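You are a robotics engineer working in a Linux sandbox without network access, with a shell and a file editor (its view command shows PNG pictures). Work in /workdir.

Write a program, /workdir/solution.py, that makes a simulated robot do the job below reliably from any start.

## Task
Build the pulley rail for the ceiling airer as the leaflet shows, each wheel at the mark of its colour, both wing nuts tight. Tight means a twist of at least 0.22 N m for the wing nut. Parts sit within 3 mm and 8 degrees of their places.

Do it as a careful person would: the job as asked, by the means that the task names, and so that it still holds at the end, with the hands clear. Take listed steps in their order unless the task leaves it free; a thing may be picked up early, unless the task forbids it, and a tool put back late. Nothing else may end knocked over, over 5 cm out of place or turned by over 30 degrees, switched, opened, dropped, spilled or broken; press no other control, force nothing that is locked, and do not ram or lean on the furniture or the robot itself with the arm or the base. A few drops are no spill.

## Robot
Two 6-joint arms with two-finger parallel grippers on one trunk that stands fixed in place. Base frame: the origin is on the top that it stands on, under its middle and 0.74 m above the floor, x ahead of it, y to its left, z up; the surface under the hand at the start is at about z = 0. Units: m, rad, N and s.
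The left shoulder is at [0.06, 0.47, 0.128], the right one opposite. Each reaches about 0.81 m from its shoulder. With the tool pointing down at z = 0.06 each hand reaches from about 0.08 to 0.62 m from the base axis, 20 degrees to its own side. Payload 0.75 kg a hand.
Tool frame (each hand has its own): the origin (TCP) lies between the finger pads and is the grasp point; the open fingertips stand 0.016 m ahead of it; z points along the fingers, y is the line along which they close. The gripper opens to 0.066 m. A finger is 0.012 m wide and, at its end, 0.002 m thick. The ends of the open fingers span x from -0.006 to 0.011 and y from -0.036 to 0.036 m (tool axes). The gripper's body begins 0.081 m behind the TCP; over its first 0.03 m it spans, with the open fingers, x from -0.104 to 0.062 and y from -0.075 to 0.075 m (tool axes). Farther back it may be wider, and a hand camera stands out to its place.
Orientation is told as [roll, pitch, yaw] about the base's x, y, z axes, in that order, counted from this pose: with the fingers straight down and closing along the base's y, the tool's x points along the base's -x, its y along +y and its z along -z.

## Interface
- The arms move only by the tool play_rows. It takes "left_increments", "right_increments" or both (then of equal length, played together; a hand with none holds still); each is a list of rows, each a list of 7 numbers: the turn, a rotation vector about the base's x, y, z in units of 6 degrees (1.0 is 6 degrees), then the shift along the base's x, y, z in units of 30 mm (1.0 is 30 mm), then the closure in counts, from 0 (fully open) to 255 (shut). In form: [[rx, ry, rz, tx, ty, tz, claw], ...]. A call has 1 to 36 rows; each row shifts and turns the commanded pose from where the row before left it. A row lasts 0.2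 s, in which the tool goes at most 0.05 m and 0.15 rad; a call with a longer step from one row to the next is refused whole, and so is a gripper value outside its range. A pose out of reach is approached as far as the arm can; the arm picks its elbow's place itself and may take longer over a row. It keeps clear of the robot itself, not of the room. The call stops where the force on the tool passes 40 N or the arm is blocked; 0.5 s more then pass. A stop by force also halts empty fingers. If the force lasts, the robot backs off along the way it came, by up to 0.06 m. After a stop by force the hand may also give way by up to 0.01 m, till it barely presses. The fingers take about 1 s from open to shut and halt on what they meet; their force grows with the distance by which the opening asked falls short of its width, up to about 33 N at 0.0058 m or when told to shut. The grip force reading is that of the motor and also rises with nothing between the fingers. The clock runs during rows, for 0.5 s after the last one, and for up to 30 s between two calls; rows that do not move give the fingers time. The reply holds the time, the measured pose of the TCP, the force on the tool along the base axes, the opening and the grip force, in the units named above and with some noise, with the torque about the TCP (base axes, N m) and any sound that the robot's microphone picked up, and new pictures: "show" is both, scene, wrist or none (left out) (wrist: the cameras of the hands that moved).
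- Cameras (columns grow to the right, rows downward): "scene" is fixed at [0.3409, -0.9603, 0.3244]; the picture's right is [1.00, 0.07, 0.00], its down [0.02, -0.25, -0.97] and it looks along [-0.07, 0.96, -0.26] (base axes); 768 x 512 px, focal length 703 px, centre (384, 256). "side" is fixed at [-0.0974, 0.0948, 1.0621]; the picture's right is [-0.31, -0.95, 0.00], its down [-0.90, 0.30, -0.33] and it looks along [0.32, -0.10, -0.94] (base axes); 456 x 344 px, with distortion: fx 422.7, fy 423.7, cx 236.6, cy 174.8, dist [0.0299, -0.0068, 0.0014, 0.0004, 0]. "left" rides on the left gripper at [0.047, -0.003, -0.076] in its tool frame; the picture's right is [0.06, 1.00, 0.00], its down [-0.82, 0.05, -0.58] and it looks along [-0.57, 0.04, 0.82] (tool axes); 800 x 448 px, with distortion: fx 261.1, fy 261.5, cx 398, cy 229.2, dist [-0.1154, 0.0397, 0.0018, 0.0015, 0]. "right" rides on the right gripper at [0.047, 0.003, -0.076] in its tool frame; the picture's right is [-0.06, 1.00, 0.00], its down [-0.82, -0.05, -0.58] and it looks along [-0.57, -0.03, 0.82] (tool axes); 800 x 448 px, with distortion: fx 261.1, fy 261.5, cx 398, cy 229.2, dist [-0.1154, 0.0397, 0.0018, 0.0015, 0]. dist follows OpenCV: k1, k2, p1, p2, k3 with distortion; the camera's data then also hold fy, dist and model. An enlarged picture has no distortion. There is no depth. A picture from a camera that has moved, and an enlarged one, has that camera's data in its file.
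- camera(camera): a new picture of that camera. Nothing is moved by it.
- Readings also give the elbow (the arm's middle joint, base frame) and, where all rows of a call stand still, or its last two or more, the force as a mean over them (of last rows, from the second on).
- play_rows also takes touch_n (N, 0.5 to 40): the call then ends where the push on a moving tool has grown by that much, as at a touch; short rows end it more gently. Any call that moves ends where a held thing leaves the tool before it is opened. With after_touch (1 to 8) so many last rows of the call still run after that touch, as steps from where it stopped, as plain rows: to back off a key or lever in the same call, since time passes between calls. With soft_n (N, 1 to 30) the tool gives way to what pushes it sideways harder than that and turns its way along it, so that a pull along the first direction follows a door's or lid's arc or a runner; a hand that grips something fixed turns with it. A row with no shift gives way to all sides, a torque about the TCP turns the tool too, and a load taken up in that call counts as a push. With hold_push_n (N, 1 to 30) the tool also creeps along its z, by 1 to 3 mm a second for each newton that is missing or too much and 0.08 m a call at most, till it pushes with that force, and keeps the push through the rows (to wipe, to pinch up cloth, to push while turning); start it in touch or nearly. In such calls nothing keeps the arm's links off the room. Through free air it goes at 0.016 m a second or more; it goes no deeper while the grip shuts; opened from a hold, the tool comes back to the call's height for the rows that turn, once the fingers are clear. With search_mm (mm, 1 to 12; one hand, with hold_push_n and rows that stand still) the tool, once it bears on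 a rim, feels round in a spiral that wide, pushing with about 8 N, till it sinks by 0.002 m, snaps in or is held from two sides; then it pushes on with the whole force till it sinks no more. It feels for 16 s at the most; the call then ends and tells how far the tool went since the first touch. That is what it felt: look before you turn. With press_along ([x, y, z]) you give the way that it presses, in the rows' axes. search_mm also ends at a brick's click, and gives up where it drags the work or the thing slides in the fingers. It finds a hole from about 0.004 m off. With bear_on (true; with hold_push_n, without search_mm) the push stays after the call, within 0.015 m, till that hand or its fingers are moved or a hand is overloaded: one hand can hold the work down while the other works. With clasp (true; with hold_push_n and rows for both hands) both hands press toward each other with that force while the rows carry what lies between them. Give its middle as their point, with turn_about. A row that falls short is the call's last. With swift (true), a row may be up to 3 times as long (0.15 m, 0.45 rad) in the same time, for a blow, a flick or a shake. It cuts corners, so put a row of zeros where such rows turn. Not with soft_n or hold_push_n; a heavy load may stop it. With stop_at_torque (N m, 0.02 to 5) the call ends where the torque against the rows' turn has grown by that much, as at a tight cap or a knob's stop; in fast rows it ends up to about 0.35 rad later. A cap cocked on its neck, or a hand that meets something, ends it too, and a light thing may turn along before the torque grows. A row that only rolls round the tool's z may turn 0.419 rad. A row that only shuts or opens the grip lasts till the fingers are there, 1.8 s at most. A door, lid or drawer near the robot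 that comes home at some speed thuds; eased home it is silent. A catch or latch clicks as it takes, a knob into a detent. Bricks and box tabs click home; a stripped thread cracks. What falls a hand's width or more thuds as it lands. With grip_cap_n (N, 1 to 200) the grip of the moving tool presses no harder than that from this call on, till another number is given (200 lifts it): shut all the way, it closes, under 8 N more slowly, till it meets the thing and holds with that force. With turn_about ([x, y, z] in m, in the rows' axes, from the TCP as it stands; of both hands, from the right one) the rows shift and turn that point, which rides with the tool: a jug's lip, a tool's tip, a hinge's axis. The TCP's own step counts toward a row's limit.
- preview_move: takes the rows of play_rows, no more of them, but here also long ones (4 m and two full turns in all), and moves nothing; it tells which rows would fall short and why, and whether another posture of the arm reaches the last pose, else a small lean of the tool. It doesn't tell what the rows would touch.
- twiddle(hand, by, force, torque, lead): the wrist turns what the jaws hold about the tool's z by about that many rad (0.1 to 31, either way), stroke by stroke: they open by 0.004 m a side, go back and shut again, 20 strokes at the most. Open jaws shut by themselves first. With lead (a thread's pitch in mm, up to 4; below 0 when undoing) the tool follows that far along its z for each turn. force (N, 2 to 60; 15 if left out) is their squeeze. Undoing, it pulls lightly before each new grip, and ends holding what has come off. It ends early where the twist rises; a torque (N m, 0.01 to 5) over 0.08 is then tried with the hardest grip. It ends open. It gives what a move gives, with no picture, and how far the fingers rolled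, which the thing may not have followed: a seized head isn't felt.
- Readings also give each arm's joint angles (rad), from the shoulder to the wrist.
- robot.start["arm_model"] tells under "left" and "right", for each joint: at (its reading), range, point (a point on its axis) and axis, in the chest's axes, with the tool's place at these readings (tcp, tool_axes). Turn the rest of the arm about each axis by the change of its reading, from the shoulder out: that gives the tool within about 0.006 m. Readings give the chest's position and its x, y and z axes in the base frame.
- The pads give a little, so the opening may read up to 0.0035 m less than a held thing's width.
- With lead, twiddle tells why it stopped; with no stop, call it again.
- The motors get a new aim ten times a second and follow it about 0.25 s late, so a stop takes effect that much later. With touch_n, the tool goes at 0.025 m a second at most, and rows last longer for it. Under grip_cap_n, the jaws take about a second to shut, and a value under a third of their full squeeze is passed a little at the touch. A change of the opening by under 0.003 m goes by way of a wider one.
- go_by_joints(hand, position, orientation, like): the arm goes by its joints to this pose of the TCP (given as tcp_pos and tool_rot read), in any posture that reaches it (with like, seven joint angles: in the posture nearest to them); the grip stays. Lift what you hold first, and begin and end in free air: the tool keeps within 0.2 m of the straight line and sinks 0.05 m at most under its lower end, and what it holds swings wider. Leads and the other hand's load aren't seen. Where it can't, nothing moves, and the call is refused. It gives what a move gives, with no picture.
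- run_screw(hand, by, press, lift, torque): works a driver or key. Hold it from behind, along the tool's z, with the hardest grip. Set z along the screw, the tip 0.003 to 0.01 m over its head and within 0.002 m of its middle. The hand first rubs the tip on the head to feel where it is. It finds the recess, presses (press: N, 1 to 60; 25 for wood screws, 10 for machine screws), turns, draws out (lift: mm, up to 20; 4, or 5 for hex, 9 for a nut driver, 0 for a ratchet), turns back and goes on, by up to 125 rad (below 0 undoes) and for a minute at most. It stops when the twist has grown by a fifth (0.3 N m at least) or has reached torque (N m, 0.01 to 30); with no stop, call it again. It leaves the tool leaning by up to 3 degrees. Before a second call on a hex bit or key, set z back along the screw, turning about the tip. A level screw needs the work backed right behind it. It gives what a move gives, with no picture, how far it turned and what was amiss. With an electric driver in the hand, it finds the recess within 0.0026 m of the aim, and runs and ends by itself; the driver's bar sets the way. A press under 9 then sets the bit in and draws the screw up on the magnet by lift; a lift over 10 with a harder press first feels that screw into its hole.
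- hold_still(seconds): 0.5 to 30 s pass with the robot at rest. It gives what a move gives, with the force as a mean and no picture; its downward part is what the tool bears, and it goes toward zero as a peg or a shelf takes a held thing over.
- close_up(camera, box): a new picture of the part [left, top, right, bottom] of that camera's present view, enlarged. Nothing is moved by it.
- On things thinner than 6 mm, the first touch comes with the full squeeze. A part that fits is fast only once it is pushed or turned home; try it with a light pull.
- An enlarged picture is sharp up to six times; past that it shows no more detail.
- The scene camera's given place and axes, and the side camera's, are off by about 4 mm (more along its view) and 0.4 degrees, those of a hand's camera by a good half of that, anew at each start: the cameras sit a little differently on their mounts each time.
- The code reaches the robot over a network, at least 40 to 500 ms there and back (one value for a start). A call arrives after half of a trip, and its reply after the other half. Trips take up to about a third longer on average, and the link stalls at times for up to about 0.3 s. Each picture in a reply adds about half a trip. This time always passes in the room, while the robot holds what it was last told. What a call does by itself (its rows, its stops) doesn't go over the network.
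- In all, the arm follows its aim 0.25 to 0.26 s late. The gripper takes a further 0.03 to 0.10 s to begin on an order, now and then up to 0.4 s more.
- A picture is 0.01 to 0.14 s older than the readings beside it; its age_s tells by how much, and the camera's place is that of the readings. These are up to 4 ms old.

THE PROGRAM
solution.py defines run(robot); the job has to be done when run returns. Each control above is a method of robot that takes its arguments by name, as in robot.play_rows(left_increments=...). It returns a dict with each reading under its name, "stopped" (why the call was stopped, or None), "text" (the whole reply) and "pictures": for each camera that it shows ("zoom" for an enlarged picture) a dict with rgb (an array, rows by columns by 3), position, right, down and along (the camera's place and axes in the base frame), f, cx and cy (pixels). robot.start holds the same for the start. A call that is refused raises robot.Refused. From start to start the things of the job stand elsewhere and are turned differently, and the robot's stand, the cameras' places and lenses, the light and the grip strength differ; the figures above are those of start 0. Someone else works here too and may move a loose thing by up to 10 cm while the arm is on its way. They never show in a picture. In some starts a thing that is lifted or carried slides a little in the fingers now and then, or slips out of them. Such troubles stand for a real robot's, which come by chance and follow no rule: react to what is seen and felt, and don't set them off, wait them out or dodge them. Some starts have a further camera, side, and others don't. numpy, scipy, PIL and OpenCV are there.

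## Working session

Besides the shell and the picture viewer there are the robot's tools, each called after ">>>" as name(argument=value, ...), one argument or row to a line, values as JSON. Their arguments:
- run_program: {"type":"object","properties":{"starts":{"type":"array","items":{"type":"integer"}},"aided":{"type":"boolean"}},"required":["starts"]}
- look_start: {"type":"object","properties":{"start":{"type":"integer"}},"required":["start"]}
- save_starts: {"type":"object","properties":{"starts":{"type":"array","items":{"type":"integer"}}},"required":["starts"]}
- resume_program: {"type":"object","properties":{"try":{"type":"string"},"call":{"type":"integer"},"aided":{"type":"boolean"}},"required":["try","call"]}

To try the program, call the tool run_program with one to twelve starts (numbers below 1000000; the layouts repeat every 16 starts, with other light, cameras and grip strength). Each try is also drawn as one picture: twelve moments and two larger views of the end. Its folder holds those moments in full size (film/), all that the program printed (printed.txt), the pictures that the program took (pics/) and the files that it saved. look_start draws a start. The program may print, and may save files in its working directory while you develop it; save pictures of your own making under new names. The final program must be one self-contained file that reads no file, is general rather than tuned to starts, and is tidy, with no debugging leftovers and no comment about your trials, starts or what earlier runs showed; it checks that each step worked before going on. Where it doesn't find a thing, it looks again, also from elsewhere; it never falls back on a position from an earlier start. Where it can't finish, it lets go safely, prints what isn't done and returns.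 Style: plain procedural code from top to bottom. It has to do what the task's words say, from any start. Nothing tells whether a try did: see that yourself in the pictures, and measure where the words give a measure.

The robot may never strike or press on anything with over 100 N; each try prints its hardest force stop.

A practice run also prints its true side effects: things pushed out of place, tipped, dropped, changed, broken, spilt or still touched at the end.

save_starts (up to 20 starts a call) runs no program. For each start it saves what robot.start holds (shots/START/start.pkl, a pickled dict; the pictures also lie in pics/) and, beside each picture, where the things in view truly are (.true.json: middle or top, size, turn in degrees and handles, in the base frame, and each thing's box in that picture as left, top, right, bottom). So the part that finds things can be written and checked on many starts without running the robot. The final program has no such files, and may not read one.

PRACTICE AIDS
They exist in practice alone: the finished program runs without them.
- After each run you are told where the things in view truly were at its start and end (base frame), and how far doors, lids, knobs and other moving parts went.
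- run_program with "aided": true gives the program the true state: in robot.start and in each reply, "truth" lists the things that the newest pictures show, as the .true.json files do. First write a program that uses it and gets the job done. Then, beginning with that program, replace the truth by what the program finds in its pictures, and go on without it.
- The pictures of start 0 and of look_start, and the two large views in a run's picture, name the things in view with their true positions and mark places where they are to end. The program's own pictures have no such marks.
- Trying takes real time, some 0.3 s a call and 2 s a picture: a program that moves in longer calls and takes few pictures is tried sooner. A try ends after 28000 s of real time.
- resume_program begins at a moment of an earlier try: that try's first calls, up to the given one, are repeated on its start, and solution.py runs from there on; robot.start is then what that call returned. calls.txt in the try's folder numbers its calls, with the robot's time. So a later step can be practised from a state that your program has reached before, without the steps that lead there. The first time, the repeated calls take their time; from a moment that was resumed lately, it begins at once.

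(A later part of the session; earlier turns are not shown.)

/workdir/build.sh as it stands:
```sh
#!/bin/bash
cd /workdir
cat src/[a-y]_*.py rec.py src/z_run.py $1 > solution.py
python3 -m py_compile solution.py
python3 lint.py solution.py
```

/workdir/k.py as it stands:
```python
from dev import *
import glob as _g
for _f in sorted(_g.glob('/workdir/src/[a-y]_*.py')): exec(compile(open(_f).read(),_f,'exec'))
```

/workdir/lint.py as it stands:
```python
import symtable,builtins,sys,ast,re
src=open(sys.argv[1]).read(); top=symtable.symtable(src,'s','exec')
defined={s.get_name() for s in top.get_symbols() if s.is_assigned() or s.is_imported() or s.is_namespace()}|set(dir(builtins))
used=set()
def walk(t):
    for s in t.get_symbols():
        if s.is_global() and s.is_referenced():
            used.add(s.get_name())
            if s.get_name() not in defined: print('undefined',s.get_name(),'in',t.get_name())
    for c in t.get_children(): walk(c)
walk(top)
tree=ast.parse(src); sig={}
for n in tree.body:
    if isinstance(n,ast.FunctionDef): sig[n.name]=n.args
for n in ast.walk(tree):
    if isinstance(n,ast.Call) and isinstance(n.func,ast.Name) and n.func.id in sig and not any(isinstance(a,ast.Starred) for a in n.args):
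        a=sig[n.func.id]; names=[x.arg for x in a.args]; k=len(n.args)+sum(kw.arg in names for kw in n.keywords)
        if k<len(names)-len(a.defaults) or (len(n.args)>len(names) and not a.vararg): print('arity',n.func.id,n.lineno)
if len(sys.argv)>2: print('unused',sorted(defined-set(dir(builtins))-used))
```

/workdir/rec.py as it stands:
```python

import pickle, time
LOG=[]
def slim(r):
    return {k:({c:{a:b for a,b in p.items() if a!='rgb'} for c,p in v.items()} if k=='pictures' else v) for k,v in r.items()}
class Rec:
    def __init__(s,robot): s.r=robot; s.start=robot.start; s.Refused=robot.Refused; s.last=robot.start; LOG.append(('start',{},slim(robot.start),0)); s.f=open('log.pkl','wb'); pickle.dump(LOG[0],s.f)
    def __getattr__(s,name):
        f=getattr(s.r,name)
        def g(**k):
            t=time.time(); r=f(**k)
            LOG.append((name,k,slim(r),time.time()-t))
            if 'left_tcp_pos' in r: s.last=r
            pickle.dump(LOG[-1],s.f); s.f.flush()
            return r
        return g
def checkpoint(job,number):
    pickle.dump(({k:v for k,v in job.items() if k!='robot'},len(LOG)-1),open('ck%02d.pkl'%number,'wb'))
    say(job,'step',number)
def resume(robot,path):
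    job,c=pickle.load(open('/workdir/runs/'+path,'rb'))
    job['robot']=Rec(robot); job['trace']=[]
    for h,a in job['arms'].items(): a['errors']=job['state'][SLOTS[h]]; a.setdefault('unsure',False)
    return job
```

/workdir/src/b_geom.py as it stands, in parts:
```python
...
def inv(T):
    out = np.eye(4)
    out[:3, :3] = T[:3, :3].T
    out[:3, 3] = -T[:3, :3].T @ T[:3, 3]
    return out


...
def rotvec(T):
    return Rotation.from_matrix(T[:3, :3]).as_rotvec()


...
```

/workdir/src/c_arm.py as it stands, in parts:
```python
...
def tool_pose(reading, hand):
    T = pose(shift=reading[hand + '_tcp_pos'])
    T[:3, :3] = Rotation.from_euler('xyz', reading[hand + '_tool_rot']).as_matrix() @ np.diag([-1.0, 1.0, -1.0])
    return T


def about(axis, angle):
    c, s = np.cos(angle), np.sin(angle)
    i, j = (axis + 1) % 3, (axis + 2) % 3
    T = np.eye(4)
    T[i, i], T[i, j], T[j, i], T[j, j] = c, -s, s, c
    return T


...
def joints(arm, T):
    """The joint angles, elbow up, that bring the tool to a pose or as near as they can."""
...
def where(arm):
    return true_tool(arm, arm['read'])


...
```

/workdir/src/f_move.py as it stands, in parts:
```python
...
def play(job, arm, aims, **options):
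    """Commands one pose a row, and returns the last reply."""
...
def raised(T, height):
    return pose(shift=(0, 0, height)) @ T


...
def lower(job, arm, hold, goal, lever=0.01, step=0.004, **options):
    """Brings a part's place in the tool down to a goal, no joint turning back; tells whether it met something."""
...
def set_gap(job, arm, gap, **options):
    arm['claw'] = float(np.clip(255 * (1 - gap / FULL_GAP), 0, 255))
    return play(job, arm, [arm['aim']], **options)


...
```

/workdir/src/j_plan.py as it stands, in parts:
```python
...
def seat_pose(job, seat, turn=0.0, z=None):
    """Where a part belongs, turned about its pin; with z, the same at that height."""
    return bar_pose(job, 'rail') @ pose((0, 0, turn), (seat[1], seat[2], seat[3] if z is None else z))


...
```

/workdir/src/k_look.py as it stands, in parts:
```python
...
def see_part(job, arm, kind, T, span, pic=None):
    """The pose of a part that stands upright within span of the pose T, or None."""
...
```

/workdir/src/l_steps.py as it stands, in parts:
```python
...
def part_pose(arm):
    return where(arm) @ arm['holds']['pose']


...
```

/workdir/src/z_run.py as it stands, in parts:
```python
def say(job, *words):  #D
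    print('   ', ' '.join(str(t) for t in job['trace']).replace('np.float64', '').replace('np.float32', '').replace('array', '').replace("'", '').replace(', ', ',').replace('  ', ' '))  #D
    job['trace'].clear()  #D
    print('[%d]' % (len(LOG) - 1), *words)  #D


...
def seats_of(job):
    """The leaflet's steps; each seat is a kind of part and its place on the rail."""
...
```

```bash
cd /workdir && cat src/j_plan.py src/k_look.py
```

```text
# ---------------------------------------------------------------- choosing grasps and ways

def family(kind):
    return 'wheel' if kind in COLOURS else kind


def hold_of(kind, tilt):
    """The pose in the tool that a part gets when it is gripped with this tilt.

    A nut lies on the axis that the tool rolls about; the plate is gripped beside its middle, clear of the rollers."""
    T = hand_pose((0, 0, 0), 0, tilt)
    dip = (((FINGER - PAD) @ T[:3, :3].T)[:, 2]).min() + FINGER[0, 2] - PAD[2]
    ahead = {'plate': 0.012, 'nut': -PAD[0]}.get(kind, 0)
    T[:3, 3] = (ahead, 0, GRIP_HEIGHT[family(kind)] - dip) - T[:3, :3] @ PAD
    return inv(T)


def tool_at(hold, place, yaw):
    return pose((0, 0, yaw), place) @ inv(hold)


def open_gap(kind):
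    return min(GRIP_WIDTH[family(kind)] + (0.018 if kind in ('bush', 'nut') else 0.014), FULL_GAP)


def gripper_points(gap):
    points = []
    for up in (0, 0.004, 0.009, 0.016, 0.026, 0.04, 0.06):
        for x in np.linspace(-0.001 - 0.35 * up, 0.0086 + 0.19 * up, 4):
            points += [(x, s * (gap / 2 + y), 0.0144 - up) for s in (1, -1) for y in (0, 0.0016 + 0.5 * up)]
    points += [(x, y, -0.08) for x in (-0.035, 0, 0.035) for y in (-0.075, -0.05, 0.05, 0.075)]
    points += [(x, y, -0.08) for x in (-0.104, -0.07, 0.062) for y in (-0.03, 0, 0.03)]
    return np.array(points + [(x, y, -0.068) for x in (0.04, 0.06) for y in (-0.021, 0, 0.021)])


def obstacles(job, but=None):
    """Upright cylinders (x, y, radius, top): those known closely, and those known roughly."""
    close = []
    for thing in job['things']:
        kind = thing['kind']
        if thing is not but and kind == 'plate':
            along = np.array([np.cos(thing['yaw']), np.sin(thing['yaw'])])
            close += [(*(thing['place'] + x * along), 0.029, 0.016) for x in np.linspace(-0.14, 0.14, 15)]
        elif thing is not but:
            close.append((*thing['place'], shape_of(kind)['radius'] + 0.004 * (kind == 'bush') + 0.002, 0.021))
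    on_rail = [(x, y, radius, top) for places, radius, top in
               ((STUDS, 0.004, STUD_TOP), (AXLES, 0.004, AXLE_TOP), (PINS, 0.0025, PIN_TOP)) for x, y in places]
    on_rail += [(x, y, 0.012, RAIL_TOP) for x in np.linspace(-0.17, 0.17, 21) for y in (-0.017, 0.002, 0.021)]
    for kind, x, y, z in job['fitted']:
        if kind == 'plate':
            on_rail += [(x, 0, 0.026, z + PLATE_THICK) for x in np.linspace(-0.14, 0.14, 15)]
        else:
            on_rail.append((x, y, PARTS[kind]['radius'], z + PARTS[kind]['height']))
    on_rail = np.array(on_rail)
    on_rail[:, :2] = apply(bar_pose(job, 'rail'), on_rail[:, :3] * (1, 1, 0))[:, :2]
    rough = [(0, 0, 0.04, 1.0)] + [(*arm['shoulder'][:2], 0.07, 0.2) for arm in job['arms'].values()]
    return np.vstack([on_rail] + close + job['stands']), np.vstack([job['others'], rough])


def clearance(points, cylinders):
    middle = points[:, :2].mean(0)
    cylinders = cylinders[(np.linalg.norm(cylinders[:, :2] - middle, axis=1) < 0.24)
                          & (cylinders[:, 3] > points[:, 2].min() - 0.03)]
    if not len(cylinders):
        return 1.0
    x, y, radius, top = cylinders.T
    aside = np.hypot(points[:, :1] - x, points[:, 1:2] - y) - radius
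    return np.maximum(aside, points[:, 2:] - top).min()


def crowding(points, close, rough):
    """A cost that grows as the points come near to obstacles."""
    tight, loose = clearance(points, close), clearance(points, rough)
    return 3 * max(1 - tight / 0.008, 0) ** 2 + 20 * (tight < 0) + 3 * max(1 - loose / 0.025, 0) ** 2


def strain(arm, T):
    """A cost that grows toward the ends of the arm's reach."""
    q = joints(arm, T)
    if not 0.58 < q[2] < 2.95 or q[1] > 1.15 or abs(q[3]) > 1.3 or not 0.35 < q[4] < 2.1 or abs(q[5]) > 2.8:
        return np.inf
    return 0.05 * q[5] ** 2 + 0.1 * q[3] ** 2 + 8 * max(1.1 - q[2], 0) ** 2


def grip_yaws(arm, kind, yaw):
    """The yaws that suit a part which stands at this yaw: across a nut's hub, along the plate away from the shoulder."""
    if kind == 'plate':
        return [yaw + np.pi * (np.sin(yaw) * arm['side'] > 0)]
    return [yaw, yaw + np.pi] if kind == 'nut' else None


def at_travel_height(T):
    return raised(T, max(TRAVEL_HEIGHT - T[2, 3], 0))


def ranked_yaws(arm, hold, place, gap, around, yaws=None):
    """The yaws with which the arm can hold a part at a place, as (cost, yaw), the best first."""
    points, ranked = gripper_points(gap), []
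    for yaw in np.radians(np.arange(0, 360, 15)) if yaws is None else yaws:
        T = tool_at(hold, place, yaw)
        cost = strain(arm, raised(T, 0.02))
        if cost + strain(arm, at_travel_height(T)) < np.inf:
            ranked.append((cost + crowding(apply(T, points), *around), yaw))
    return sorted(ranked) or [(np.inf, 0.0)]


def way_to(job, arm, goal, points=None):
    """Corners of the clearest way to a pose: up, across and down."""
    start, end = at_travel_height(where(arm)), at_travel_height(goal)
    points = gripper_points(arm['gap']) if points is None else points
    hub = (0.24, 0.2 * arm['side'], 0.13)
    ways = [[], [placed(end, start[:3, 3])], [placed(start, end[:3, 3])], [placed(start, hub), placed(end, hub)],
            [raised(start, 0.06), raised(end, 0.06)]]
    rough, best = obstacles(job)[1], (np.inf, [])
    for number, corners in enumerate(ways):
        chain = [start] + corners + [end]
        poses = [T for a, b in zip(chain, chain[1:]) for T in between(arm, a, b)]
        cost = 0.05 * number + max(3 * max(1 - clearance(apply(T, points), rough) / 0.02, 0) ** 2
                                   + 10 * (joints(arm, T)[2] < 0.45) for T in poses)
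        best = min(best, (cost, corners), key=lambda item: item[0])
        if cost < 0.3:
            break
    return [start] + best[1] + [end, goal]


def placed(T, place):
    T = T.copy()
    T[:3, 3] = place
    return T


def can_go(job, arm, poses):
    """Asks the robot whether it can keep clear of itself at the end of this way."""
    aims = route(arm, [aim_for(arm, T) for T in poses])
    chain = [arm['aim']] + aims[::-1][::len(aims) // 30 + 1][::-1]
    reply = job['robot'].preview_move(**{arm['hand'] + '_increments': rows_of(chain, arm['claw'])})
    job['trace'].append('' if 'every row is in reach' in reply['text'] else 'no')  #D
    return 'every row is in reach' in reply['text']


def tilt_cost(tilt):
    return 2 * abs(tilt) + 3 * (tilt > 0.35) + 0.2 * (tilt < 0)


def seat_yaws(job, arm, hold, seat):
    """The yaws with which the arm can bring a part to its seat, as (cost, yaw), the best first."""
    along = job['state'][SLOTS['rail']][2]
    yaws = grip_yaws(arm, 'plate', along) if seat[0] == 'plate' else None
    if seat[0] in ('washer', 'nut'):
        yaws = wrap(along + np.pi / 2, np.pi) + np.radians([-30, -15, 0, 15, 30])
    place = seat_pose(job, seat)[:3, 3]
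    close, rough = obstacles(job)
    own = (np.linalg.norm(close[:, :2] - place[:2], axis=1) < 1e-4) | (close[:, 3] <= seat[3] + 1e-4)
    return ranked_yaws(arm, hold, place, open_gap(seat[0]), (close[~own], rough), yaws)


def plan_transfer(job, thing, seat):
    """Ways to bring a part to its seat, the best first: (cost, arm, tilt, yaw to pick it, who takes it over)."""
    kind, around = thing['kind'], obstacles(job, thing)
    picks, fits = [], {}
    for arm in job['arms'].values():
        for tilt in TILTS:
            hold = hold_of(kind, tilt)
            picks.append((arm, tilt, ranked_yaws(arm, hold, np.r_[thing['place'], thing['z']], open_gap(kind), around,
                                                 grip_yaws(arm, kind, thing['yaw']))))
            if abs(tilt) < {'nut': 0.1, 'plate': 0.5}.get(kind, 0.35):
                fits[arm['hand'], tilt] = seat_yaws(job, arm, hold, seat)[0][0]
    taker = min(fits, key=lambda key: fits[key] + tilt_cost(key[1]))
    indirect = np.inf if kind == 'plate' else 1 + fits[taker] + tilt_cost(taker[1])
    plans = []
    for arm, tilt, ranked in picks:
        direct = fits.get((arm['hand'], tilt), np.inf)
        plans += [(cost + tilt_cost(tilt) + min(direct, indirect), arm, tilt, yaw,
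                   None if direct <= indirect else job['arms'][taker[0]]) for cost, yaw in ranked]
    return sorted((plan for plan in plans if plan[0] < np.inf), key=lambda plan: plan[0])


def feasible_plan(job, thing, seat):
    """The best of these ways in which the robot keeps clear of itself."""
    plans = plan_transfer(job, thing, seat)
    for _ in range(40):
        if not plans:
            break
        cost, arm, tilt, yaw, taker = plans[0]
        take_turn(job, arm)
        grasp = tool_at(hold_of(thing['kind'], tilt), np.r_[thing['place'], thing['z']], yaw)
        if can_go(job, arm, way_to(job, arm, grasp)):
            say(job, thing['kind'], thing['place'].round(3), arm['hand'], tilt, round(np.degrees(yaw)), round(cost, 2), 'over' if taker else '')  #D
            return arm, tilt, yaw, taker
        plans = [plan for plan in plans if plan[1] is not arm or plan[2] != tilt or abs(wrap(plan[3] - yaw)) > 0.6]
    raise Setback('the %s is out of reach' % thing['kind'])


def seat_pose(job, seat, turn=0.0, z=None):
    """Where a part belongs, turned about its pin; with z, the same at that height."""
    return bar_pose(job, 'rail') @ pose((0, 0, turn), (seat[1], seat[2], seat[3] if z is None else z))


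def handover_spot(job, giver, taker, kind, hold):
    """A clear place on the table, and a yaw, at which one hand can leave a part for the other."""
    close, rough = obstacles(job)
    solid, spots = np.vstack([close, rough]), []
    for x in np.arange(0.1, 0.46, 0.015):
        for y in np.arange(-0.2, 0.21, 0.015):
            room = (np.hypot(solid[:, 0] - x, solid[:, 1] - y) - solid[:, 2]).min()
            far = np.linalg.norm(taker['shoulder'][:2] - (x, y))
            if room > shape_of(kind)['radius'] + 0.012:
                spots.append((30 * max(0.055 - room, 0) + 15 * max(far - 0.52, 0) + 0.5 * abs(y) + 5 * max(0.16 - x, 0)
                              + 15 * max(np.linalg.norm(giver['shoulder'][:2] - (x, y)) - 0.52, 0), x, y))
    best = (np.inf, None, 0.0)
    for cost, x, y in sorted(spots)[:40]:
        if cost > best[0]:
            break
        for give, yaw in ranked_yaws(giver, hold, (x, y, 0), open_gap(kind), (close, rough))[:4 if kind == 'nut' else 1]:
            take = ranked_yaws(taker, hold_of(kind, 0), (x, y, 0), open_gap(kind), (close, rough),
                               grip_yaws(taker, kind, yaw))[0][0]
            best = min(best, (cost + give + take, np.array([x, y, 0]), yaw), key=lambda item: item[0])
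    return best[1:]

# ---------------------------------------------------------------- looking

def noted(arm, pic):
    """A picture, with what the hand was doing when it was taken."""
    pic = dict(pic, gap=arm['gap'], load=None)
    if arm['holds']:
        pic['load'] = apply(arm['holds']['pose'], hull_of(arm['holds']['kind']))
    return pic


def hull_of(kind):
    if kind == 'plate':
        return np.array([(x, y, z) for x in np.linspace(-0.16, 0.16, 33) for y in (-0.027, 0.027) for z in (0, 0.004)])
    part = shape_of(kind)
    return np.vstack([arc((0, 0, z), 0.001 + part['radius'] + 0.004 * (kind == 'bush' and z == 0), 16)[:, :3]
                      for z in (0, part['height'])])


def wide_picture(job, arm):
    return noted(arm, job['robot'].camera(camera=arm['hand'])['pictures'][arm['hand']])


def enlarged(job, arm, middle, times):
    half = np.array([400, 224]) / times
    middle = np.clip(middle, half, (800, 448) - half)
    box = [int(v) for v in np.r_[middle - half, middle + half]]
    return noted(arm, job['robot'].close_up(camera=arm['hand'], box=box)['pictures']['zoom'])


def picture_of(job, arm, point, radius):
    """An enlarged picture of what lies within a radius of a point."""
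    point = apply(inv(where(arm) @ true_mount(arm)), point)
    return enlarged(job, arm, project(arm['lens'], point), np.clip(224 * point[2] / (radius * arm['lens']['f']), 1.15, 5.5))


def view_from(job, arm, T):
    reply = move(job, arm, way_to(job, arm, T) if job['things'] else [T], rest=2, show='wrist')
    return noted(arm, reply['pictures'][arm['hand']])


def park(job, arm):
    if np.linalg.norm(where(arm)[:2, 3] - (0.22, 0.42 * arm['side'])) > 0.03:
        move(job, arm, way_to(job, arm, hand_pose((0.22, 0.42 * arm['side'], 0.2), 0)))


def take_turn(job, arm):
    """Gets the other arm out of the way."""
    for other in job['arms'].values():
        if other is not arm:
            park(job, other)


def see_bars(job, arm, pic):
    """Fits rail and plate in a wide picture."""
    for name in ('plate',) if plate_is_on(job) else ('rail', 'plate'):
        if name in job['found']:
            shown = follow_bar(job, arm, pic, name) is not None
        else:
            shown = find_bar(job, arm, pic, name)
        job['trace'].append((name[0], shown, job.pop('dbg', None)))  #D


def seek_rail(job, arm):
    """Looks for the rail from above, wherever it may be; under the plate it is found by the plate."""
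    name = 'plate' if plate_is_on(job) else 'rail'
    take_turn(job, arm)
    for x, y, z in ((0.28, 0.09, 0.22), (0.22, 0.06, 0.24), (0.34, 0.12, 0.22), (0.26, 0.16, 0.27)):
        pic = view_from(job, arm, hand_pose((x, arm['side'] * y, z), 0))
        shown = find_bar(job, arm, pic, name)
        job['trace'].append((name[0], shown, job.pop('dbg', None)))  #D
        if shown:
            if name == 'plate':
                tie(job, 'rail', 'plate')
            return pic
    raise Setback('the rail was not found')


def calibrate(job, arm):
    """Learns how the camera sits on the hand, and the joints' offsets from several views of the rail."""
    side = arm['side']
    take_turn(job, arm)
    set_gap(job, arm, 0.03)
    for x, y in ((0.28, 0.09), (0.22, 0.2), (0.34, 0.2)):
        move(job, arm, [hand_pose((x, side * y, 0.22), 0)])
        if learn_fingers(job, arm, enlarged(job, arm, (398, 185), 3)):
            break
    set_gap(job, arm, FULL_GAP)
    first = seek_rail(job, arm)
    x, y, _ = job['state'][SLOTS['rail']]
    for dx, dy, z, yaw, tilt in ((0, 0.11, 0.13, 0, 0), (0, 0.14, 0.12, -1.57, 0), (0.03, 0.14, 0.13, 1.2, 0),
                                 (-0.03, 0.09, 0.11, -0.9, 0.3)):
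        for inward in (0, 0.03, 0.06, 0.09):
            T = hand_pose((x + dx, y + side * (dy + inward), z), side * yaw, tilt)
            if strain(arm, T) < np.inf:
                see_bars(job, arm, view_from(job, arm, T))
                break
    return [(arm, first)]


def survey(job, arm, shift=0.0):
    """Wide pictures of this arm's side of the table."""
    take_turn(job, arm)
    stations = [(0.37, 0.11, 0.23, 0), (0.24, 0.08, 0.22, -0.1), (0.16, 0.15, 0.22, -0.45), (0.18, 0.3, 0.24, -0.3),
                (0.28, 0.28, 0.25, 0), (0.43, 0.25, 0.27, 0), (0.47, 0.38, 0.28, 0.1), (0.3, 0.46, 0.26, -0.1)]
    views = []
    for x, y, z, tilt in stations:
        views.append(view_from(job, arm, hand_pose((x - shift, arm['side'] * (y + shift), z), 0, tilt)))
        see_bars(job, arm, views[-1])
    return [(arm, pic) for pic in views]


def read_marks(job, views):
    """The colour of the mark at each axle."""
    samples = [[] for _ in AXLES]
    for arm, pic in views:
        T, blind = inv(true_camera(arm, pic)) @ bar_pose(job, 'rail'), behind_fingers(arm, pic)
        for found, (x, _) in zip(samples, AXLES):
            uv = in_picture(pic, T, line((x - 0.007, -0.02, RAIL_TOP), (x + 0.007, -0.02, RAIL_TOP), 5), blind)[1]
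            found += [tones(pic)[v, u, 1:] for u, v in uv.round().astype(int)]
    if not all(samples):
        raise Setback('the marks on the rail were not seen')
    hues = [np.arctan2(*(np.median(found, axis=0) + (0.11, 0.14))[::-1]) for found in samples]
    known = {colour: np.arctan2(LOOKS[colour][5][0] + 0.14, LOOKS[colour][4][0] + 0.11) for colour in COLOURS}
    job['trace'].append((np.round(hues, 2), known))  #D
    return min(permutations(COLOURS), key=lambda order: sum(wrap(h - known[c]) ** 2 for h, c in zip(hues, order)))


def outline_of(kind):
    return plate_outline if kind == 'plate' else nut_outline if kind == 'nut' else partial(round_outline, family(kind))


def part_picture(job, arm, kind, T, margin):
    part = shape_of(kind)
    return picture_of(job, arm, apply(T, (0, 0, part['height'] / 2)), 0.16 if kind == 'plate' else part['radius'] + margin)


def see_part(job, arm, kind, T, span, pic=None):
    """The pose of a part that stands upright within span of the pose T, or None."""
    pic = pic or part_picture(job, arm, kind, T, 0.006 + span)
    camera = true_camera(arm, pic)
    yaws = {'nut': np.arange(-1.5, 1.6, 0.2), 'plate': (-0.04, -0.02, 0, 0.02, 0.04)}.get(kind, (0,))
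    depth = 0.016 if kind == 'washer' else span / 2 + 0.002
    seen, share, _ = locate(pic, outline_of(kind), inv(camera) @ T, [0.02, 0.02, 3] + [span] * 2 + [0.012], span, depth,
                            behind_fingers(arm, pic), [(0, 0, yaw) for yaw in yaws])
    seen = camera @ seen
    job['trace'].append(('see', round(share, 2), ((seen - T)[:3, 3] * 1e3).round(1), np.degrees(seen[:2, 2]).round(1)))  #D
    return seen if share > 0.5 and seen[2, 2] > 0.995 else None


def update_thing(job, arm, thing, span):
    """Looks closely at a thing on the table and corrects its place; tells whether it is there."""
    kind = thing['kind']
    seen = see_part(job, arm, kind, thing_pose(thing), span)
    if seen is None:
        return False
    if kind == 'washer':
        thing['z'] = PEG_HEIGHT * (seen[2, 3] > PEG_HEIGHT / 2)
    if abs(seen[2, 3] - thing['z']) > 0.006:
        return False
    eye = (where(arm) @ true_mount(arm))[:3, 3]
    thing['place'] = (eye + (seen[:3, 3] - eye) * (thing['z'] - eye[2]) / (seen[2, 3] - eye[2]))[:2]
    thing['yaw'] = np.arctan2(seen[1, 0], seen[0, 0])
    return True


def thing_pose(thing, yaw=None):
    return pose((0, 0, thing['yaw'] if yaw is None else yaw), np.r_[thing['place'], thing['z']])


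def see_held(job, arm):
    """Measures how the part lies in the fingers."""
    held, mount = arm['holds'], true_mount(arm)
    pic = dict(part_picture(job, arm, held['kind'], where(arm) @ held['pose'], 0.009), load=None)
    turns = [(0, k * (0.025 if held['kind'] == 'plate' else 0.12), 0) for k in range(-3, 4)]
    seen, share, _ = locate(pic, outline_of(held['kind']), inv(mount) @ held['pose'], [0.03, 0.15, 0.1] + [0.005] * 3,
                            0.006, 0.005, behind_fingers(arm, pic), turns)
    job['trace'].append(('held', round(share, 2), (step_between(held['pose'], mount @ seen) * ([57.3] * 3 + [1e3] * 3)).round(1)))  #D
    if share > 0.45:
        held['pose'] = mount @ seen
    return share > 0.45


def see_rail(job, arm):
    """Brings the rail's place up to date from where the hand stands; returns the picture, or None."""
    name = 'plate' if plate_is_on(job) else 'rail'
    loosen(job, name, 0.002, 0.008)
    wide = name == 'plate' or (arm['holds'] and arm['holds']['kind'] == 'plate')
    pic = enlarged(job, arm, (398, 135), 1.15 if wide else 1.8)
    seen = follow_bar(job, arm, pic, name, 40)
    job['trace'].append(('rail', job.pop('dbg', None)))  #D
    if name == 'plate':
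        tie(job, 'rail', 'plate')
    return None if seen is None else pic


def see_stud(job, arm, seat):
    """Corrects the rail's place by where a stud stands in the plate's hole."""
    T = seat_pose(job, seat, z=0.0)
    pic = picture_of(job, arm, apply(T, (0, 0, 0.036)), 0.014)
    camera = true_camera(arm, pic)
    seen, share, _ = locate(pic, stud_outline, inv(camera) @ T, [1e-4] * 3 + [0.002, 0.002, 1e-4], 0.002, 0,
                            behind_fingers(arm, pic))
    shift = (camera @ seen - T)[:2, 3]
    job['trace'].append(('stud', round(share, 2), (shift * 1e3).round(1)))  #D
    if share > 0.5 and np.linalg.norm(shift) < 0.002:
        job['state'][SLOTS['rail']][:2] += shift
```

```bash
cd /workdir && tail -22 runs/022_start4/printed.txt | cut -c1-400; cat lg.py; python3 lg.py 022_start4 150 162 full | cut -c1-700; ls runs/022_start4 runs/022_start4/pics | tail -30
```

```text
    
[109] nut [ 0.32  -0.268] right 0 0 1.03 over
    (see,(0.78),([0.7,0.1,1.6]),([-0.2,-0.2])) 
[112] nut [ 0.322 -0.268] right 0 91 1.05 over
    (see,(0.6),([-0.4,-0.5, 1.3]),([0.2,0.2])) (see,(0.76),([ 0.3,-0.5, 1.5]),([-0.9, 0.1])) 0.8/6/0.6 0.9/4/0.6 (at,([ 0.3,-1.1, 0.8])) (gap,0.0159) (held,(0.75),([ 0.2,-0.4, 0.3,-1.1,-0.1, 1.2])) 1.3/8/0.4 0.8/4/0.4 (down,(-0.2)) 
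[131] nut [ 0.161 -0.005] left 0 270 0.01 
    (see,(0.85),([-0.9, 2.3, 2.6]),([ 0.1,-0.1])) 0.2/7/0.1 0.4/4/0.1 (at,([ 0. , 0.3,-0.5])) (gap,0.0157)
[138] step 20
True
    (rail,((0.87),1)) (held,(0.76),([-1. , 0.6, 0. , 0.1, 0.3, 2.6])) (stud,(0.58),([ 0.7,-0.6])) 0.8/8/0.1 1.1/3/0.5 0.8/1/0.5 0.7/1/0.5 | 0.5/6/0.1 0.6/3/0.2
[150] step 21
low [-0.4  0.   9.2] [1.0, 0.3, 9.7] [0.02, 0.17, 0.01] q5 -0.47 -0.007 0.0157 None 
low [ 0.  -0.4  8.2] [-1.7, 3.0, 15.5] [0.1, 0.21, -0.01] q5 -0.48 -0.003 0.0157 None 
back [-10.   -8.5   5.8] [-1.7, 0.7, 8.6] [0.24, -0.16, -1.98] q5 -1.93 -0.072 0.0171 None 
fwd [-9.5 -9.6  5.5] [-2.7, -2.0, 5.9] [-0.19, 0.14, 0.12] q5 -1.21 0.014 0.0158 None 
fwd [ -9.4 -10.2   5.4] [-2.6, -4.8, 8.9] [-0.05, 0.17, 0.05] q5 -0.41 0.008 0.0158 None 
fwd [ -9.3 -10.2   5.1] [-3.9, -2.3, 7.6] [-0.05, 0.1, 0.07] q5 0.39 0.011 0.0159 None 
fwd [-9.7 -9.9  4.6] [-2.3, -3.4, 9.5] [0.05, 0.13, 0.11] q5 1.19 0.009 0.0159 None 
fwd [-10.3  -9.2   4.3] [-4.9, -0.8, 8.7] [-0.07, 0.11, 0.09] q5 1.99 0.013 0.0158 None 
fwd [-10.2  -8.1   4. ] [-4.3, 0.0, 7.6] [0.0, -0.03, 0.07] q5 2.80 0.004 0.0158 None 
    
[161] step 22
from k import *
import sys
def dump(d,a,b,full=False):
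    L=readlog(d)
    for i in range(a,min(b+1,len(L))):
        n,k,r,t=L[i]
        if n=='play_rows':
            h='left' if 'left_increments' in k else 'right'
            rows=np.array(k[h+'_increments']); o={x:y for x,y in k.items() if 'incr' not in x}
            print(i,h[0],len(rows),(rows[:,3:6].sum(0)*30).round(1),(rows[:,:3].sum(0)*6).round(1),round(rows[-1,6]),o or '',np.array(r[h+'_tcp_pos'])*1e3,np.degrees(r[h+'_tool_rot']).round(1),r[h+'_contact_force'],r[h+'_torque'][2],round(r[h+'_finger_gap']*1e3,1),(r['stopped'] or '')[8:(400 if full else 18)])
        elif n not in('close_up','camera','preview_move'): print(i,n,k,r['text'].split('chest axes')[-1][50:])
if __name__=='__main__': dump('runs/'+sys.argv[1],int(sys.argv[2]),int(sys.argv[3]),len(sys.argv)>4)
150 l 4 [ 0.2  0.4 -2.5] [-0.  -0.1  0.1] 255 {'touch_n': 8} [311.1 115.2  59.6] [  0.5  -1.  -28.6] [1.1, -0.9, 2.2] -0.03 15.7 
151 l 6 [ 0.6 -0.1 -6.9] [-0.  -0.2  0.1] 255  [311.3 115.1  55.4] [  0.6  -0.8 -28.6] [1.0, 0.3, 9.7] 0.01 15.7 
152 l 5 [ 0.4  0.  -5.2] [-0.3 -0.3  0.1] 255  [311.7 114.8  54.4] [  0.4  -1.4 -28.2] [-1.7, 3.0, 15.5] -0.01 15.7 
154 l 7 [0. 0. 0.] [-2.9  1.4 86.9] 255  [301.7 107.3  52. ] [-1.7 -1.  52.7] [-1.7, 0.7, 8.6] -1.98 17.1 
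155 l 5 [0. 0. 0.] [  1.5  -0.7 -45.8] 255  [302.4 106.1  51.7] [-1.3 -1.1 12.7] [-2.7, -2.0, 5.9] 0.12 15.8 
156 l 5 [0. 0. 0.] [  1.5  -0.7 -45.8] 255  [302.2 105.2  51.6] [ -0.3  -1.9 -33.5] [-2.6, -4.8, 8.9] 0.05 15.8 
157 l 5 [0. 0. 0.] [  1.5  -0.7 -45.8] 255  [302.  105.2  51.3] [  1.1  -1.5 -79.2] [-3.9, -2.3, 7.6] 0.07 15.9 
158 l 5 [0. 0. 0.] [  1.5  -0.7 -45.8] 255  [301.3 105.8  50.8] [   1.6   -0.2 -125.1] [-2.3, -3.4, 9.5] 0.11 15.9 
159 l 5 [0. 0. 0.] [  1.5  -0.7 -45.8] 255  [300.7 106.8  50.5] [   1.1    1.  -170.8] [-4.9, -0.8, 8.7] 0.09 15.8 
160 l 5 [0. 0. 0.] [  1.5  -0.7 -45.8] 255  [301.2 108.1  50.2] [  0.1   1.2 143.2] [-4.3, 0.0, 7.6] 0.07 15.8 
516_zoom.json
516_zoom.png
526_zoom.json
526_zoom.png
527_zoom.json
527_zoom.png
528_zoom.json
528_zoom.png
537_zoom.json
537_zoom.png
540_zoom.json
540_zoom.png
543_zoom.json
543_zoom.png
545_zoom.json
545_zoom.png
553_zoom.json
553_zoom.png
563_zoom.json
563_zoom.png
570_zoom.json
570_zoom.png
571_zoom.json
571_zoom.png
572_zoom.json
572_zoom.png
584_zoom.json
584_zoom.png
592_zoom.json
592_zoom.png
```

```bash
cd /workdir && sed -n '520,530p' runs/022_start4/calls.txt | cut -c1-150; cat > x6.py <<'EOF'
def roll(job, arm, angle, step, sink=0.0, **options):
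    n = int(np.ceil(abs(angle)/step))
    aims = [raised(arm['aim'], -sink*k/n) @ about(2, angle*k/n) for k in range(1, n+1)]
    return play(job, arm, aims + aims[-1:], **options)
def run(robot):
    job=resume(robot,'022_start4/ck21.pkl')
    seats=seats_of(job); seat=seats[16]; arm=job['arms']['left']; h='left'
    r=job['robot'].hold_still(seconds=1); print((tool_pose(r,h)-arm['read'])[:3,3]*1e3, r['left_finger_gap'])
    turn=np.arctan2(*part_pose(arm)[1::-1,0])-job['state'][32]
    hold=arm['holds']['pose']
    def show(tag):
        r=job['robot'].last; print(tag,((where(arm)@hold)[:3,3]-seat_pose(job,seat)[:3,3]).round(4)*1e3,r[h+'_contact_force'],r[h+'_torque'][2],'q5 %.2f %.3f'%(joints(arm,arm['read'])[5],(joints(arm,arm['aim'])-joints(arm,arm['read']))[5]),r[h+'_finger_gap'],r['stopped'],r.get('sound',''))
    try:
        lower(job,arm,hold,seat_pose(job,seat,turn,0.037),step=0.0015); show('low')
        for k in range(22):
            r=roll(job,arm,2.7-joints(arm,arm['aim'])[5],0.2,0.0008,stop_at_torque=0.25); show('fwd')
            if r['stopped']: break
            arm['holds']=None
            set_gap(job,arm,0.052)
            roll(job,arm,-np.pi,0.4); 
            if k%3==0:
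                show('back')
                T=where(arm)@hold
                s=see_part(job,arm,'nut',T,0.005)
                if s is not None: print('   nut',((s-seat_pose(job,seat))[:3,3]*1e3).round(1),np.degrees(rotvec(inv(T)@s)).round(1))
            set_gap(job,arm,0)
        job['robot'].hold_still(seconds=1); show('still')
        print(r['text'][:300])
        checkpoint(job,22)
    except Setback as e: say(job,'Not done',e)
EOF
./build.sh x6.py
```

```text
520 948.5 s play_rows
521 950.1 s play_rows
522 951.7 s play_rows
523 953.4 s play_rows
524 956.0 s play_rows
525 957.6 s play_rows
526 959.2 s play_rows
527 961.2 s play_rows
528 963.0 s play_rows
529 963.3 s close_up
530 965.6 s play_rows
```

>>> resume_program(
  try="022_start4",
  call=526,
)

```text
start 4: the program ran to its end; ended at 1203 s after 99 calls; force stops 0; side effects: none; picture: runs/023_start4/film.png
truly, at the start (base frame, m): steel pulley rail middle [0.309, -0.031, 0.02], turned -93.0 degrees; white guide roller middle [0.157, -0.335, 0.009], turned 56.0 degrees; white guide roller middle [0.061, -0.274, 0.009], turned 166.0 degrees; white guide roller middle [0.219, -0.249, 0.009], turned -132.0 degrees; brass bush middle [0.202, -0.093, 0.009], turned -98.0 degrees; red pulley wheel middle [0.223, 0.189, 0.007], turned -71.0 degrees; brass bush middle [0.206, 0.014, 0.009], turned -152.0 degrees; yellow pulley wheel middle [0.205, 0.076, 0.007], turned 169.0 degrees; brass bush middle [0.415, 0.16, 0.009], turned -143.0 degrees; green pulley wheel middle [0.316, 0.241, 0.007], turned -81.0 degrees; brass bush middle [0.196, 0.269, 0.009], turned 178.0 degrees; blue pulley wheel middle [0.098, 0.13, 0.007], turned 71.0 degrees; teal cover plate middle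 [0.43, -0.05, 0.014], turned -90.0 degrees; black spacer middle [0.146, -0.056, 0.009], turned 167.0 degrees; orange fibre washer middle [0.43, -0.268, 0.016], turned -90.0 degrees; black spacer middle [0.357, -0.44, 0.009], turned -56.0 degrees
truly, at the end (base frame, m): steel pulley rail middle [0.335, -0.074, 0.02], turned -100.0 degrees; white guide roller middle [0.344, -0.14, 0.014], turned 49.0 degrees; white guide roller middle [0.355, -0.077, 0.014], turned 143.0 degrees; white guide roller middle [0.366, -0.014, 0.014], turned -141.0 degrees; brass bush middle [0.316, -0.168, 0.014], turned -119.0 degrees; red pulley wheel middle [0.35, 0.021, 0.014], turned -78.0 degrees; brass bush middle [0.328, -0.105, 0.014], turned -159.0 degrees; yellow pulley wheel middle [0.339, -0.042, 0.014], turned 161.0 degrees; brass bush middle [0.339, -0.042, 0.014], turned 179.0 degrees; green pulley wheel middle [0.328, -0.104, 0.014], turned -119.0 degrees; brass bush middle [0.35, 0.021, 0.014], turned 170.0 degrees; blue pulley wheel middle [0.316, -0.167, 0.014], turned 33.0 degrees; teal cover plate middle [0.333, -0.073, 0.025], turned -101.0 degrees; black spacer middle [0.359, 0.069, 0.014], turned -167.0 degrees; orange fibre washer middle [0.359, 0.07, 0.029], turned 148.0 degrees; black spacer middle [0.307, -0.216, 0.014], turned -21.0 degrees
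-0.5 39.2]
fwd [ 0.4 -2.4 -1.3] [0.9, -2.1, 6.6] 0.1 q5 2.69 0.010 0.0224 None 
fwd [-2.3 -2.2 -5.5] [0.7, -1.6, 0.5] 0.02 q5 2.70 0.004 0.0 None 
fwd [-2.1 -1.  -7.5] [-0.4, -1.0, -0.3] 0.02 q5 2.68 0.016 0.0 None 
back [-2.9  3.  -6.1] [-2.7, 4.7, 0.7] -0.07 q5 -0.45 0.005 0.0526 None 
fwd [-2.2 -1.9 -8.7] [1.0, -1.9, 0.8] 0.02 q5 2.69 0.013 0.0 None 
fwd [ -2.7  -2.6 -11.8] [2.9, -4.5, -0.3] 0.05 q5 2.68 0.016 0.0 None 
fwd [ -3.5  -2.3 -12.9] [1.6, -2.5, -0.6] 0.02 q5 2.69 0.015 0.0 None 
back [-5.2  0.6 -9.6] [-2.1, 1.6, -0.6] -0.1 q5 -0.45 0.007 0.0522 None 
fwd [ -3.5  -2.1 -15.4] [2.0, -4.0, -0.5] 0.06 q5 2.68 0.023 0.0 None 
fwd [ -2.8  -2.2 -16. ] [2.2, -5.3, -1.0] -0.01 q5 2.68 0.025 0.0 None 
fwd [ -3.7  -1.8 -18.8] [2.8, -4.2, -1.1] 0.0 q5 2.67 0.026 0.0 None 
back [ -5.4   1.3 -13.7] [-1.8, 3.6, 0.0] -0.11 q5 -0.45 0.006 0.0516 None 
fwd [ -3.6  -1.7 -20.1] [2.3, -3.0, -1.4] 0.07 q5 2.68 0.022 0.0002 None 
fwd [ -4.8  -1.2 -21.6] [1.2, -3.0, -2.1] 0.07 q5 2.67 0.028 0.0001 None 
fwd [ -3.3  -2.  -23.3] [3.3, -4.0, -1.9] 0.05 q5 2.67 0.030 0.0 None 
back [ -5.1   1.6 -17.5] [-1.9, 3.6, -0.3] -0.07 q5 -0.46 0.019 0.0523 None 
fwd [ -3.4  -1.3 -24.4] [1.2, -3.7, -1.9] 0.06 q5 2.67 0.032 0.0001 None 
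fwd [ -4.1  -1.7 -25.6] [1.8, -4.3, -1.2] 0.06 q5 2.67 0.027 0.0 None 
fwd [ -3.5  -1.2 -27.4] [0.6, -2.9, -2.2] 0.05 q5 2.67 0.032 0.0001 None 
back [ -4.9   1.9 -21.4] [-3.3, 4.6, 0.5] -0.06 q5 -0.45 0.012 0.0514 None 
fwd [ -3.9  -2.2 -28.5] [3.2, -6.0, -1.2] 0.04 q5 2.66 0.036 0.0002 None 
fwd [ -3.5  -1.7 -28.9] [0.9, -3.9, -2.7] 0.05 q5 2.67 0.033 0.0001 None 
fwd [ -3.1  -2.4 -29.1] [2.9, -5.9, -1.2] 0.01 q5 2.66 0.042 0.0 None 
back [ -5.5   1.7 -25. ] [-2.4, 3.7, 0.3] -0.06 q5 -0.46 0.019 0.0519 None 
still [ -5.3   1.4 -25. ] [-1.3, 2.8, -0.5] -0.04 q5 -0.47 0.025 0.0 None 
t: 1194.2
left_tcp_pos: [0.3081, 0.1138, 0.0171]
left_tool_rot: [-0.007, 0.037, 2.637]
left_contact_force: [2.9, -5.9, -1.2]
left_torque: [0.05, 0.03, 0.01]
left_finger_gap: 0.0
left_grasp_force: 22.9
left_joint angles: [0.972, 0.414, 0.0, 1.726, -0.028, 0.97, -2.658]
left_elbow: [0.1573, 0.3241, 0.
    (see,(0.84),([ 0.1,-1.7, 4.8]),([ 0.1,-0. ])) (see,(0.78),([ 0.2,-2.2, 7.3]),([-0.2,-0.7])) (see,(0.21),([ 1.3,-7.1, 0.6]),([ 0. ,-1.6])) (see,(0.15),([ 1.6,-0.2, 8.1]),([ 0.3,-1.4])) (see,(0.13),([ 1.2,-6. , 0.4]),([ 0.2,-1.6])) (see,(0.13),([ 0.2,-6.4, 6. ]),([ 0.7,-1.7])) (see,(0.1),([5.2,0.5,1.7]),([ 1. ,-1.8])) (see,(0.08),([3.7,0.9,6.3]),([ 1.4,-1.6]))
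[99] step 22
```

```bash
cd /workdir && head -22 runs/023_start4/printed.txt | cut -c1-260; ls runs/023_start4/pics | tail -20; python3 lg.py 023_start4 0 30 | cut -c1-220
```

```text
[-0.5  0.4 -0.8] 0.0159
low [-1.1  0.2  9.4] [-0.6, 2.5, 9.8] -0.03 q5 -0.47 -0.006 0.0159 None 
fwd [ 2.4 -2.3  8.2] [-0.2, 1.3, 6.3] 0.08 q5 2.70 0.002 0.0159 None 
back [-0.8  1.8  3.1] [-1.3, 2.7, 1.0] -0.1 q5 -0.44 -0.003 0.0518 None 
   nut [-0.7  0.1  7.8] [-0.8 -0.1  2.6]
fwd [ 1.5 -2.3  2.5] [2.1, -1.6, 0.6] 0.06 q5 2.69 0.006 0.0156 None 
fwd [ 2.6 -2.9  2.2] [2.4, -1.9, 0.6] 0.14 q5 2.70 0.005 0.0172 None 
fwd [-0.6 -2.1 -0.6] [1.9, -3.4, 5.2] 0.03 q5 2.69 0.010 0.0227 None 
back [-3.3  2.2 -1.1] [-3.5, 4.4, 2.2] -0.07 q5 -0.44 0.002 0.0515 None 
   nut [-3.1 -0.   6.2] [-0.4 -0.5 39.2]
fwd [ 0.4 -2.4 -1.3] [0.9, -2.1, 6.6] 0.1 q5 2.69 0.010 0.0224 None 
fwd [-2.3 -2.2 -5.5] [0.7, -1.6, 0.5] 0.02 q5 2.70 0.004 0.0 None 
fwd [-2.1 -1.  -7.5] [-0.4, -1.0, -0.3] 0.02 q5 2.68 0.016 0.0 None 
back [-2.9  3.  -6.1] [-2.7, 4.7, 0.7] -0.07 q5 -0.45 0.005 0.0526 None 
fwd [-2.2 -1.9 -8.7] [1.0, -1.9, 0.8] 0.02 q5 2.69 0.013 0.0 None 
fwd [ -2.7  -2.6 -11.8] [2.9, -4.5, -0.3] 0.05 q5 2.68 0.016 0.0 None 
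fwd [ -3.5  -2.3 -12.9] [1.6, -2.5, -0.6] 0.02 q5 2.69 0.015 0.0 None 
back [-5.2  0.6 -9.6] [-2.1, 1.6, -0.6] -0.1 q5 -0.45 0.007 0.0522 None 
fwd [ -3.5  -2.1 -15.4] [2.0, -4.0, -0.5] 0.06 q5 2.68 0.023 0.0 None 
fwd [ -2.8  -2.2 -16. ] [2.2, -5.3, -1.0] -0.01 q5 2.68 0.025 0.0 None 
fwd [ -3.7  -1.8 -18.8] [2.8, -4.2, -1.1] 0.0 q5 2.67 0.026 0.0 None 
back [ -5.4   1.3 -13.7] [-1.8, 3.6, 0.0] -0.11 q5 -0.45 0.006 0.0516 None 
588_zoom.json
588_zoom.png
602_zoom.json
602_zoom.png
615_zoom.json
615_zoom.png
629_zoom.json
629_zoom.png
642_zoom.json
642_zoom.png
656_zoom.json
656_zoom.png
670_zoom.json
670_zoom.png
683_zoom.json
683_zoom.png
0 start {} 0]]
1 hold_still {'seconds': 1} 0]]
2 l 6 [ 0.6 -0.1 -7.4] [-0.  -0.2  0. ] 255  [310.7 115.3  55.6] [  0.6  -0.7 -28.6] [-0.6, 2.5, 9.8] -0.03 15.9 
3 l 17 [ 0.   0.  -0.8] [   5.1   -2.2 -181.9] 255 {'stop_at_torque': 0.25} [313.6 113.9  54.4] [ -0.1   1.7 150.1] [-0.2, 1.3, 6.3] 0.08 15.9 
4 l 1 [0. 0. 0.] [0. 0. 0.] 54  [312.6 114.7  51.5] [ -0.3   1.3 150. ] [-0.5, 0.9, 1.1] 0.04 51.8 
5 l 9 [0. 0. 0.] [ -5.1   2.2 179.9] 54  [310.9 116.8  49.2] [  1.   -0.8 -30.7] [-1.3, 2.7, 1.0] -0.1 51.8 
7 l 1 [0. 0. 0.] [0. 0. 0.] 255  [310.4 116.2  49.2] [  1.   -0.8 -30.7] [-1.7, 2.4, 1.9] -0.03 15.7 
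8 l 17 [ 0.   0.  -0.8] [   5.1   -2.2 -179.9] 255 {'stop_at_torque': 0.25} [312.8 113.8  48.7] [ -0.2   1.4 150.2] [2.1, -1.6, 0.6] 0.06 15.6 
9 l 1 [0. 0. 0.] [0. 0. 0.] 54  [312.4 114.8  48.6] [ -0.3   1.1 150.1] [0.4, 0.5, 0.9] 0.05 52.4 
10 l 9 [0. 0. 0.] [ -5.1   2.2 179.9] 54  [310.1 117.3  47.8] [  1.1  -0.5 -30.7] [-1.1, 3.6, 0.1] -0.07 52.4 
11 l 1 [0. 0. 0.] [0. 0. 0.] 255  [307.9 115.3  48. ] [  1.   -0.5 -30.8] [-2.1, 2.0, 1.6] -0.05 18.4 
12 l 17 [ 0.   0.  -0.8] [   5.1   -2.2 -179.9] 255 {'stop_at_torque': 0.25} [313.9 113.3  48.4] [  0.1   1.7 150.4] [2.4, -1.9, 0.6] 0.14 17.2 
13 l 1 [0. 0. 0.] [0. 0. 0.] 54  [311.3 115.5  46.6] [ -0.3   1.2 150. ] [2.0, -1.5, 0.2] 0.06 51.9 
14 l 9 [0. 0. 0.] [ -5.1   2.2 179.9] 54  [309.5 117.7  45.7] [  1.2  -0.6 -30.7] [-3.1, 4.3, -0.5] -0.07 51.9 
15 l 1 [0. 0. 0.] [0. 0. 0.] 255  [307.5 115.7  45.3] [  0.9  -0.5 -30.6] [-1.4, 2.4, 0.6] 0.01 22.4 
16 l 17 [ 0.   0.  -0.8] [   5.1   -2.2 -179.9] 255 {'stop_at_torque': 0.25} [310.7 114.   45.6] [ -0.4   1.3 150.1] [1.9, -3.4, 5.2] 0.03 22.7 
17 l 1 [0. 0. 0.] [0. 0. 0.] 54  [310.6 114.   45.1] [ -0.3   1.3 150. ] [2.1, -1.7, 0.6] 0.06 51.5 
18 l 9 [0. 0. 0.] [ -5.1   2.2 179.9] 54  [308.5 117.1  45. ] [  1.2  -0.2 -30.6] [-3.5, 4.4, 2.2] -0.07 51.5 
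20 l 1 [0. 0. 0.] [0. 0. 0.] 255  [308.4 115.5  45. ] [  1.   -0.5 -30.3] [-0.8, 1.5, 1.5] -0.03 22.4 
21 l 17 [ 0.   0.  -0.8] [   5.1   -2.2 -179.9] 255 {'stop_at_torque': 0.25} [311.7 113.7  44.9] [ -0.2   1.3 150.4] [0.9, -2.1, 6.6] 0.1 22.4 
22 l 1 [0. 0. 0.] [0. 0. 0.] 54  [311.4 114.1  44.7] [ -0.2   1.3 150.2] [0.2, -0.3, 0.6] 0.04 52.3 
23 l 9 [0. 0. 0.] [ -5.1   2.2 179.9] 54  [308.7 120.3  42.4] [  1.5   0.2 -30.7] [-3.4, 7.1, 4.6] -0.25 51.8 
24 l 1 [0. 0. 0.] [0. 0. 0.] 255  [308.  117.1  42.5] [  1.1  -0.2 -30.2] [-3.9, 3.3, -0.8] 0.01 0.0 
25 l 17 [ 0.   0.  -0.8] [   5.1   -2.2 -179.9] 255 {'stop_at_torque': 0.25} [309.  113.9  40.7] [ -0.3   1.1 149.8] [0.7, -1.6, 0.5] 0.02 0.0 
26 l 1 [0. 0. 0.] [0. 0. 0.] 54  [314.7 121.   41.1] [ -1.    0.7 150.5] [1.8, 3.5, 4.0] 0.02 50.9 
27 l 9 [0. 0. 0.] [ -5.1   2.2 179.9] 54  [309.  117.3  42.3] [  1.1  -0.4 -30.4] [-2.3, 2.6, 0.7] -0.06 51.7 
28 l 1 [0. 0. 0.] [0. 0. 0.] 255  [308.8 117.6  42. ] [  1.2  -0.1 -30.1] [-3.3, 5.0, -0.7] -0.01 0.0 
29 l 17 [ 0.   0.  -0.8] [   5.1   -2.2 -179.9] 255 {'stop_at_torque': 0.25} [309.2 115.   38.7] [ -0.5   1.  150.3] [-0.4, -1.0, -0.3] 0.02 0.0 
30 l 1 [0. 0. 0.] [0. 0. 0.] 54  [311.3 118.5  38.5] [ -0.9   0.7 150. ] [2.4, -0.5, 3.2] -0.04 52.2 
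```

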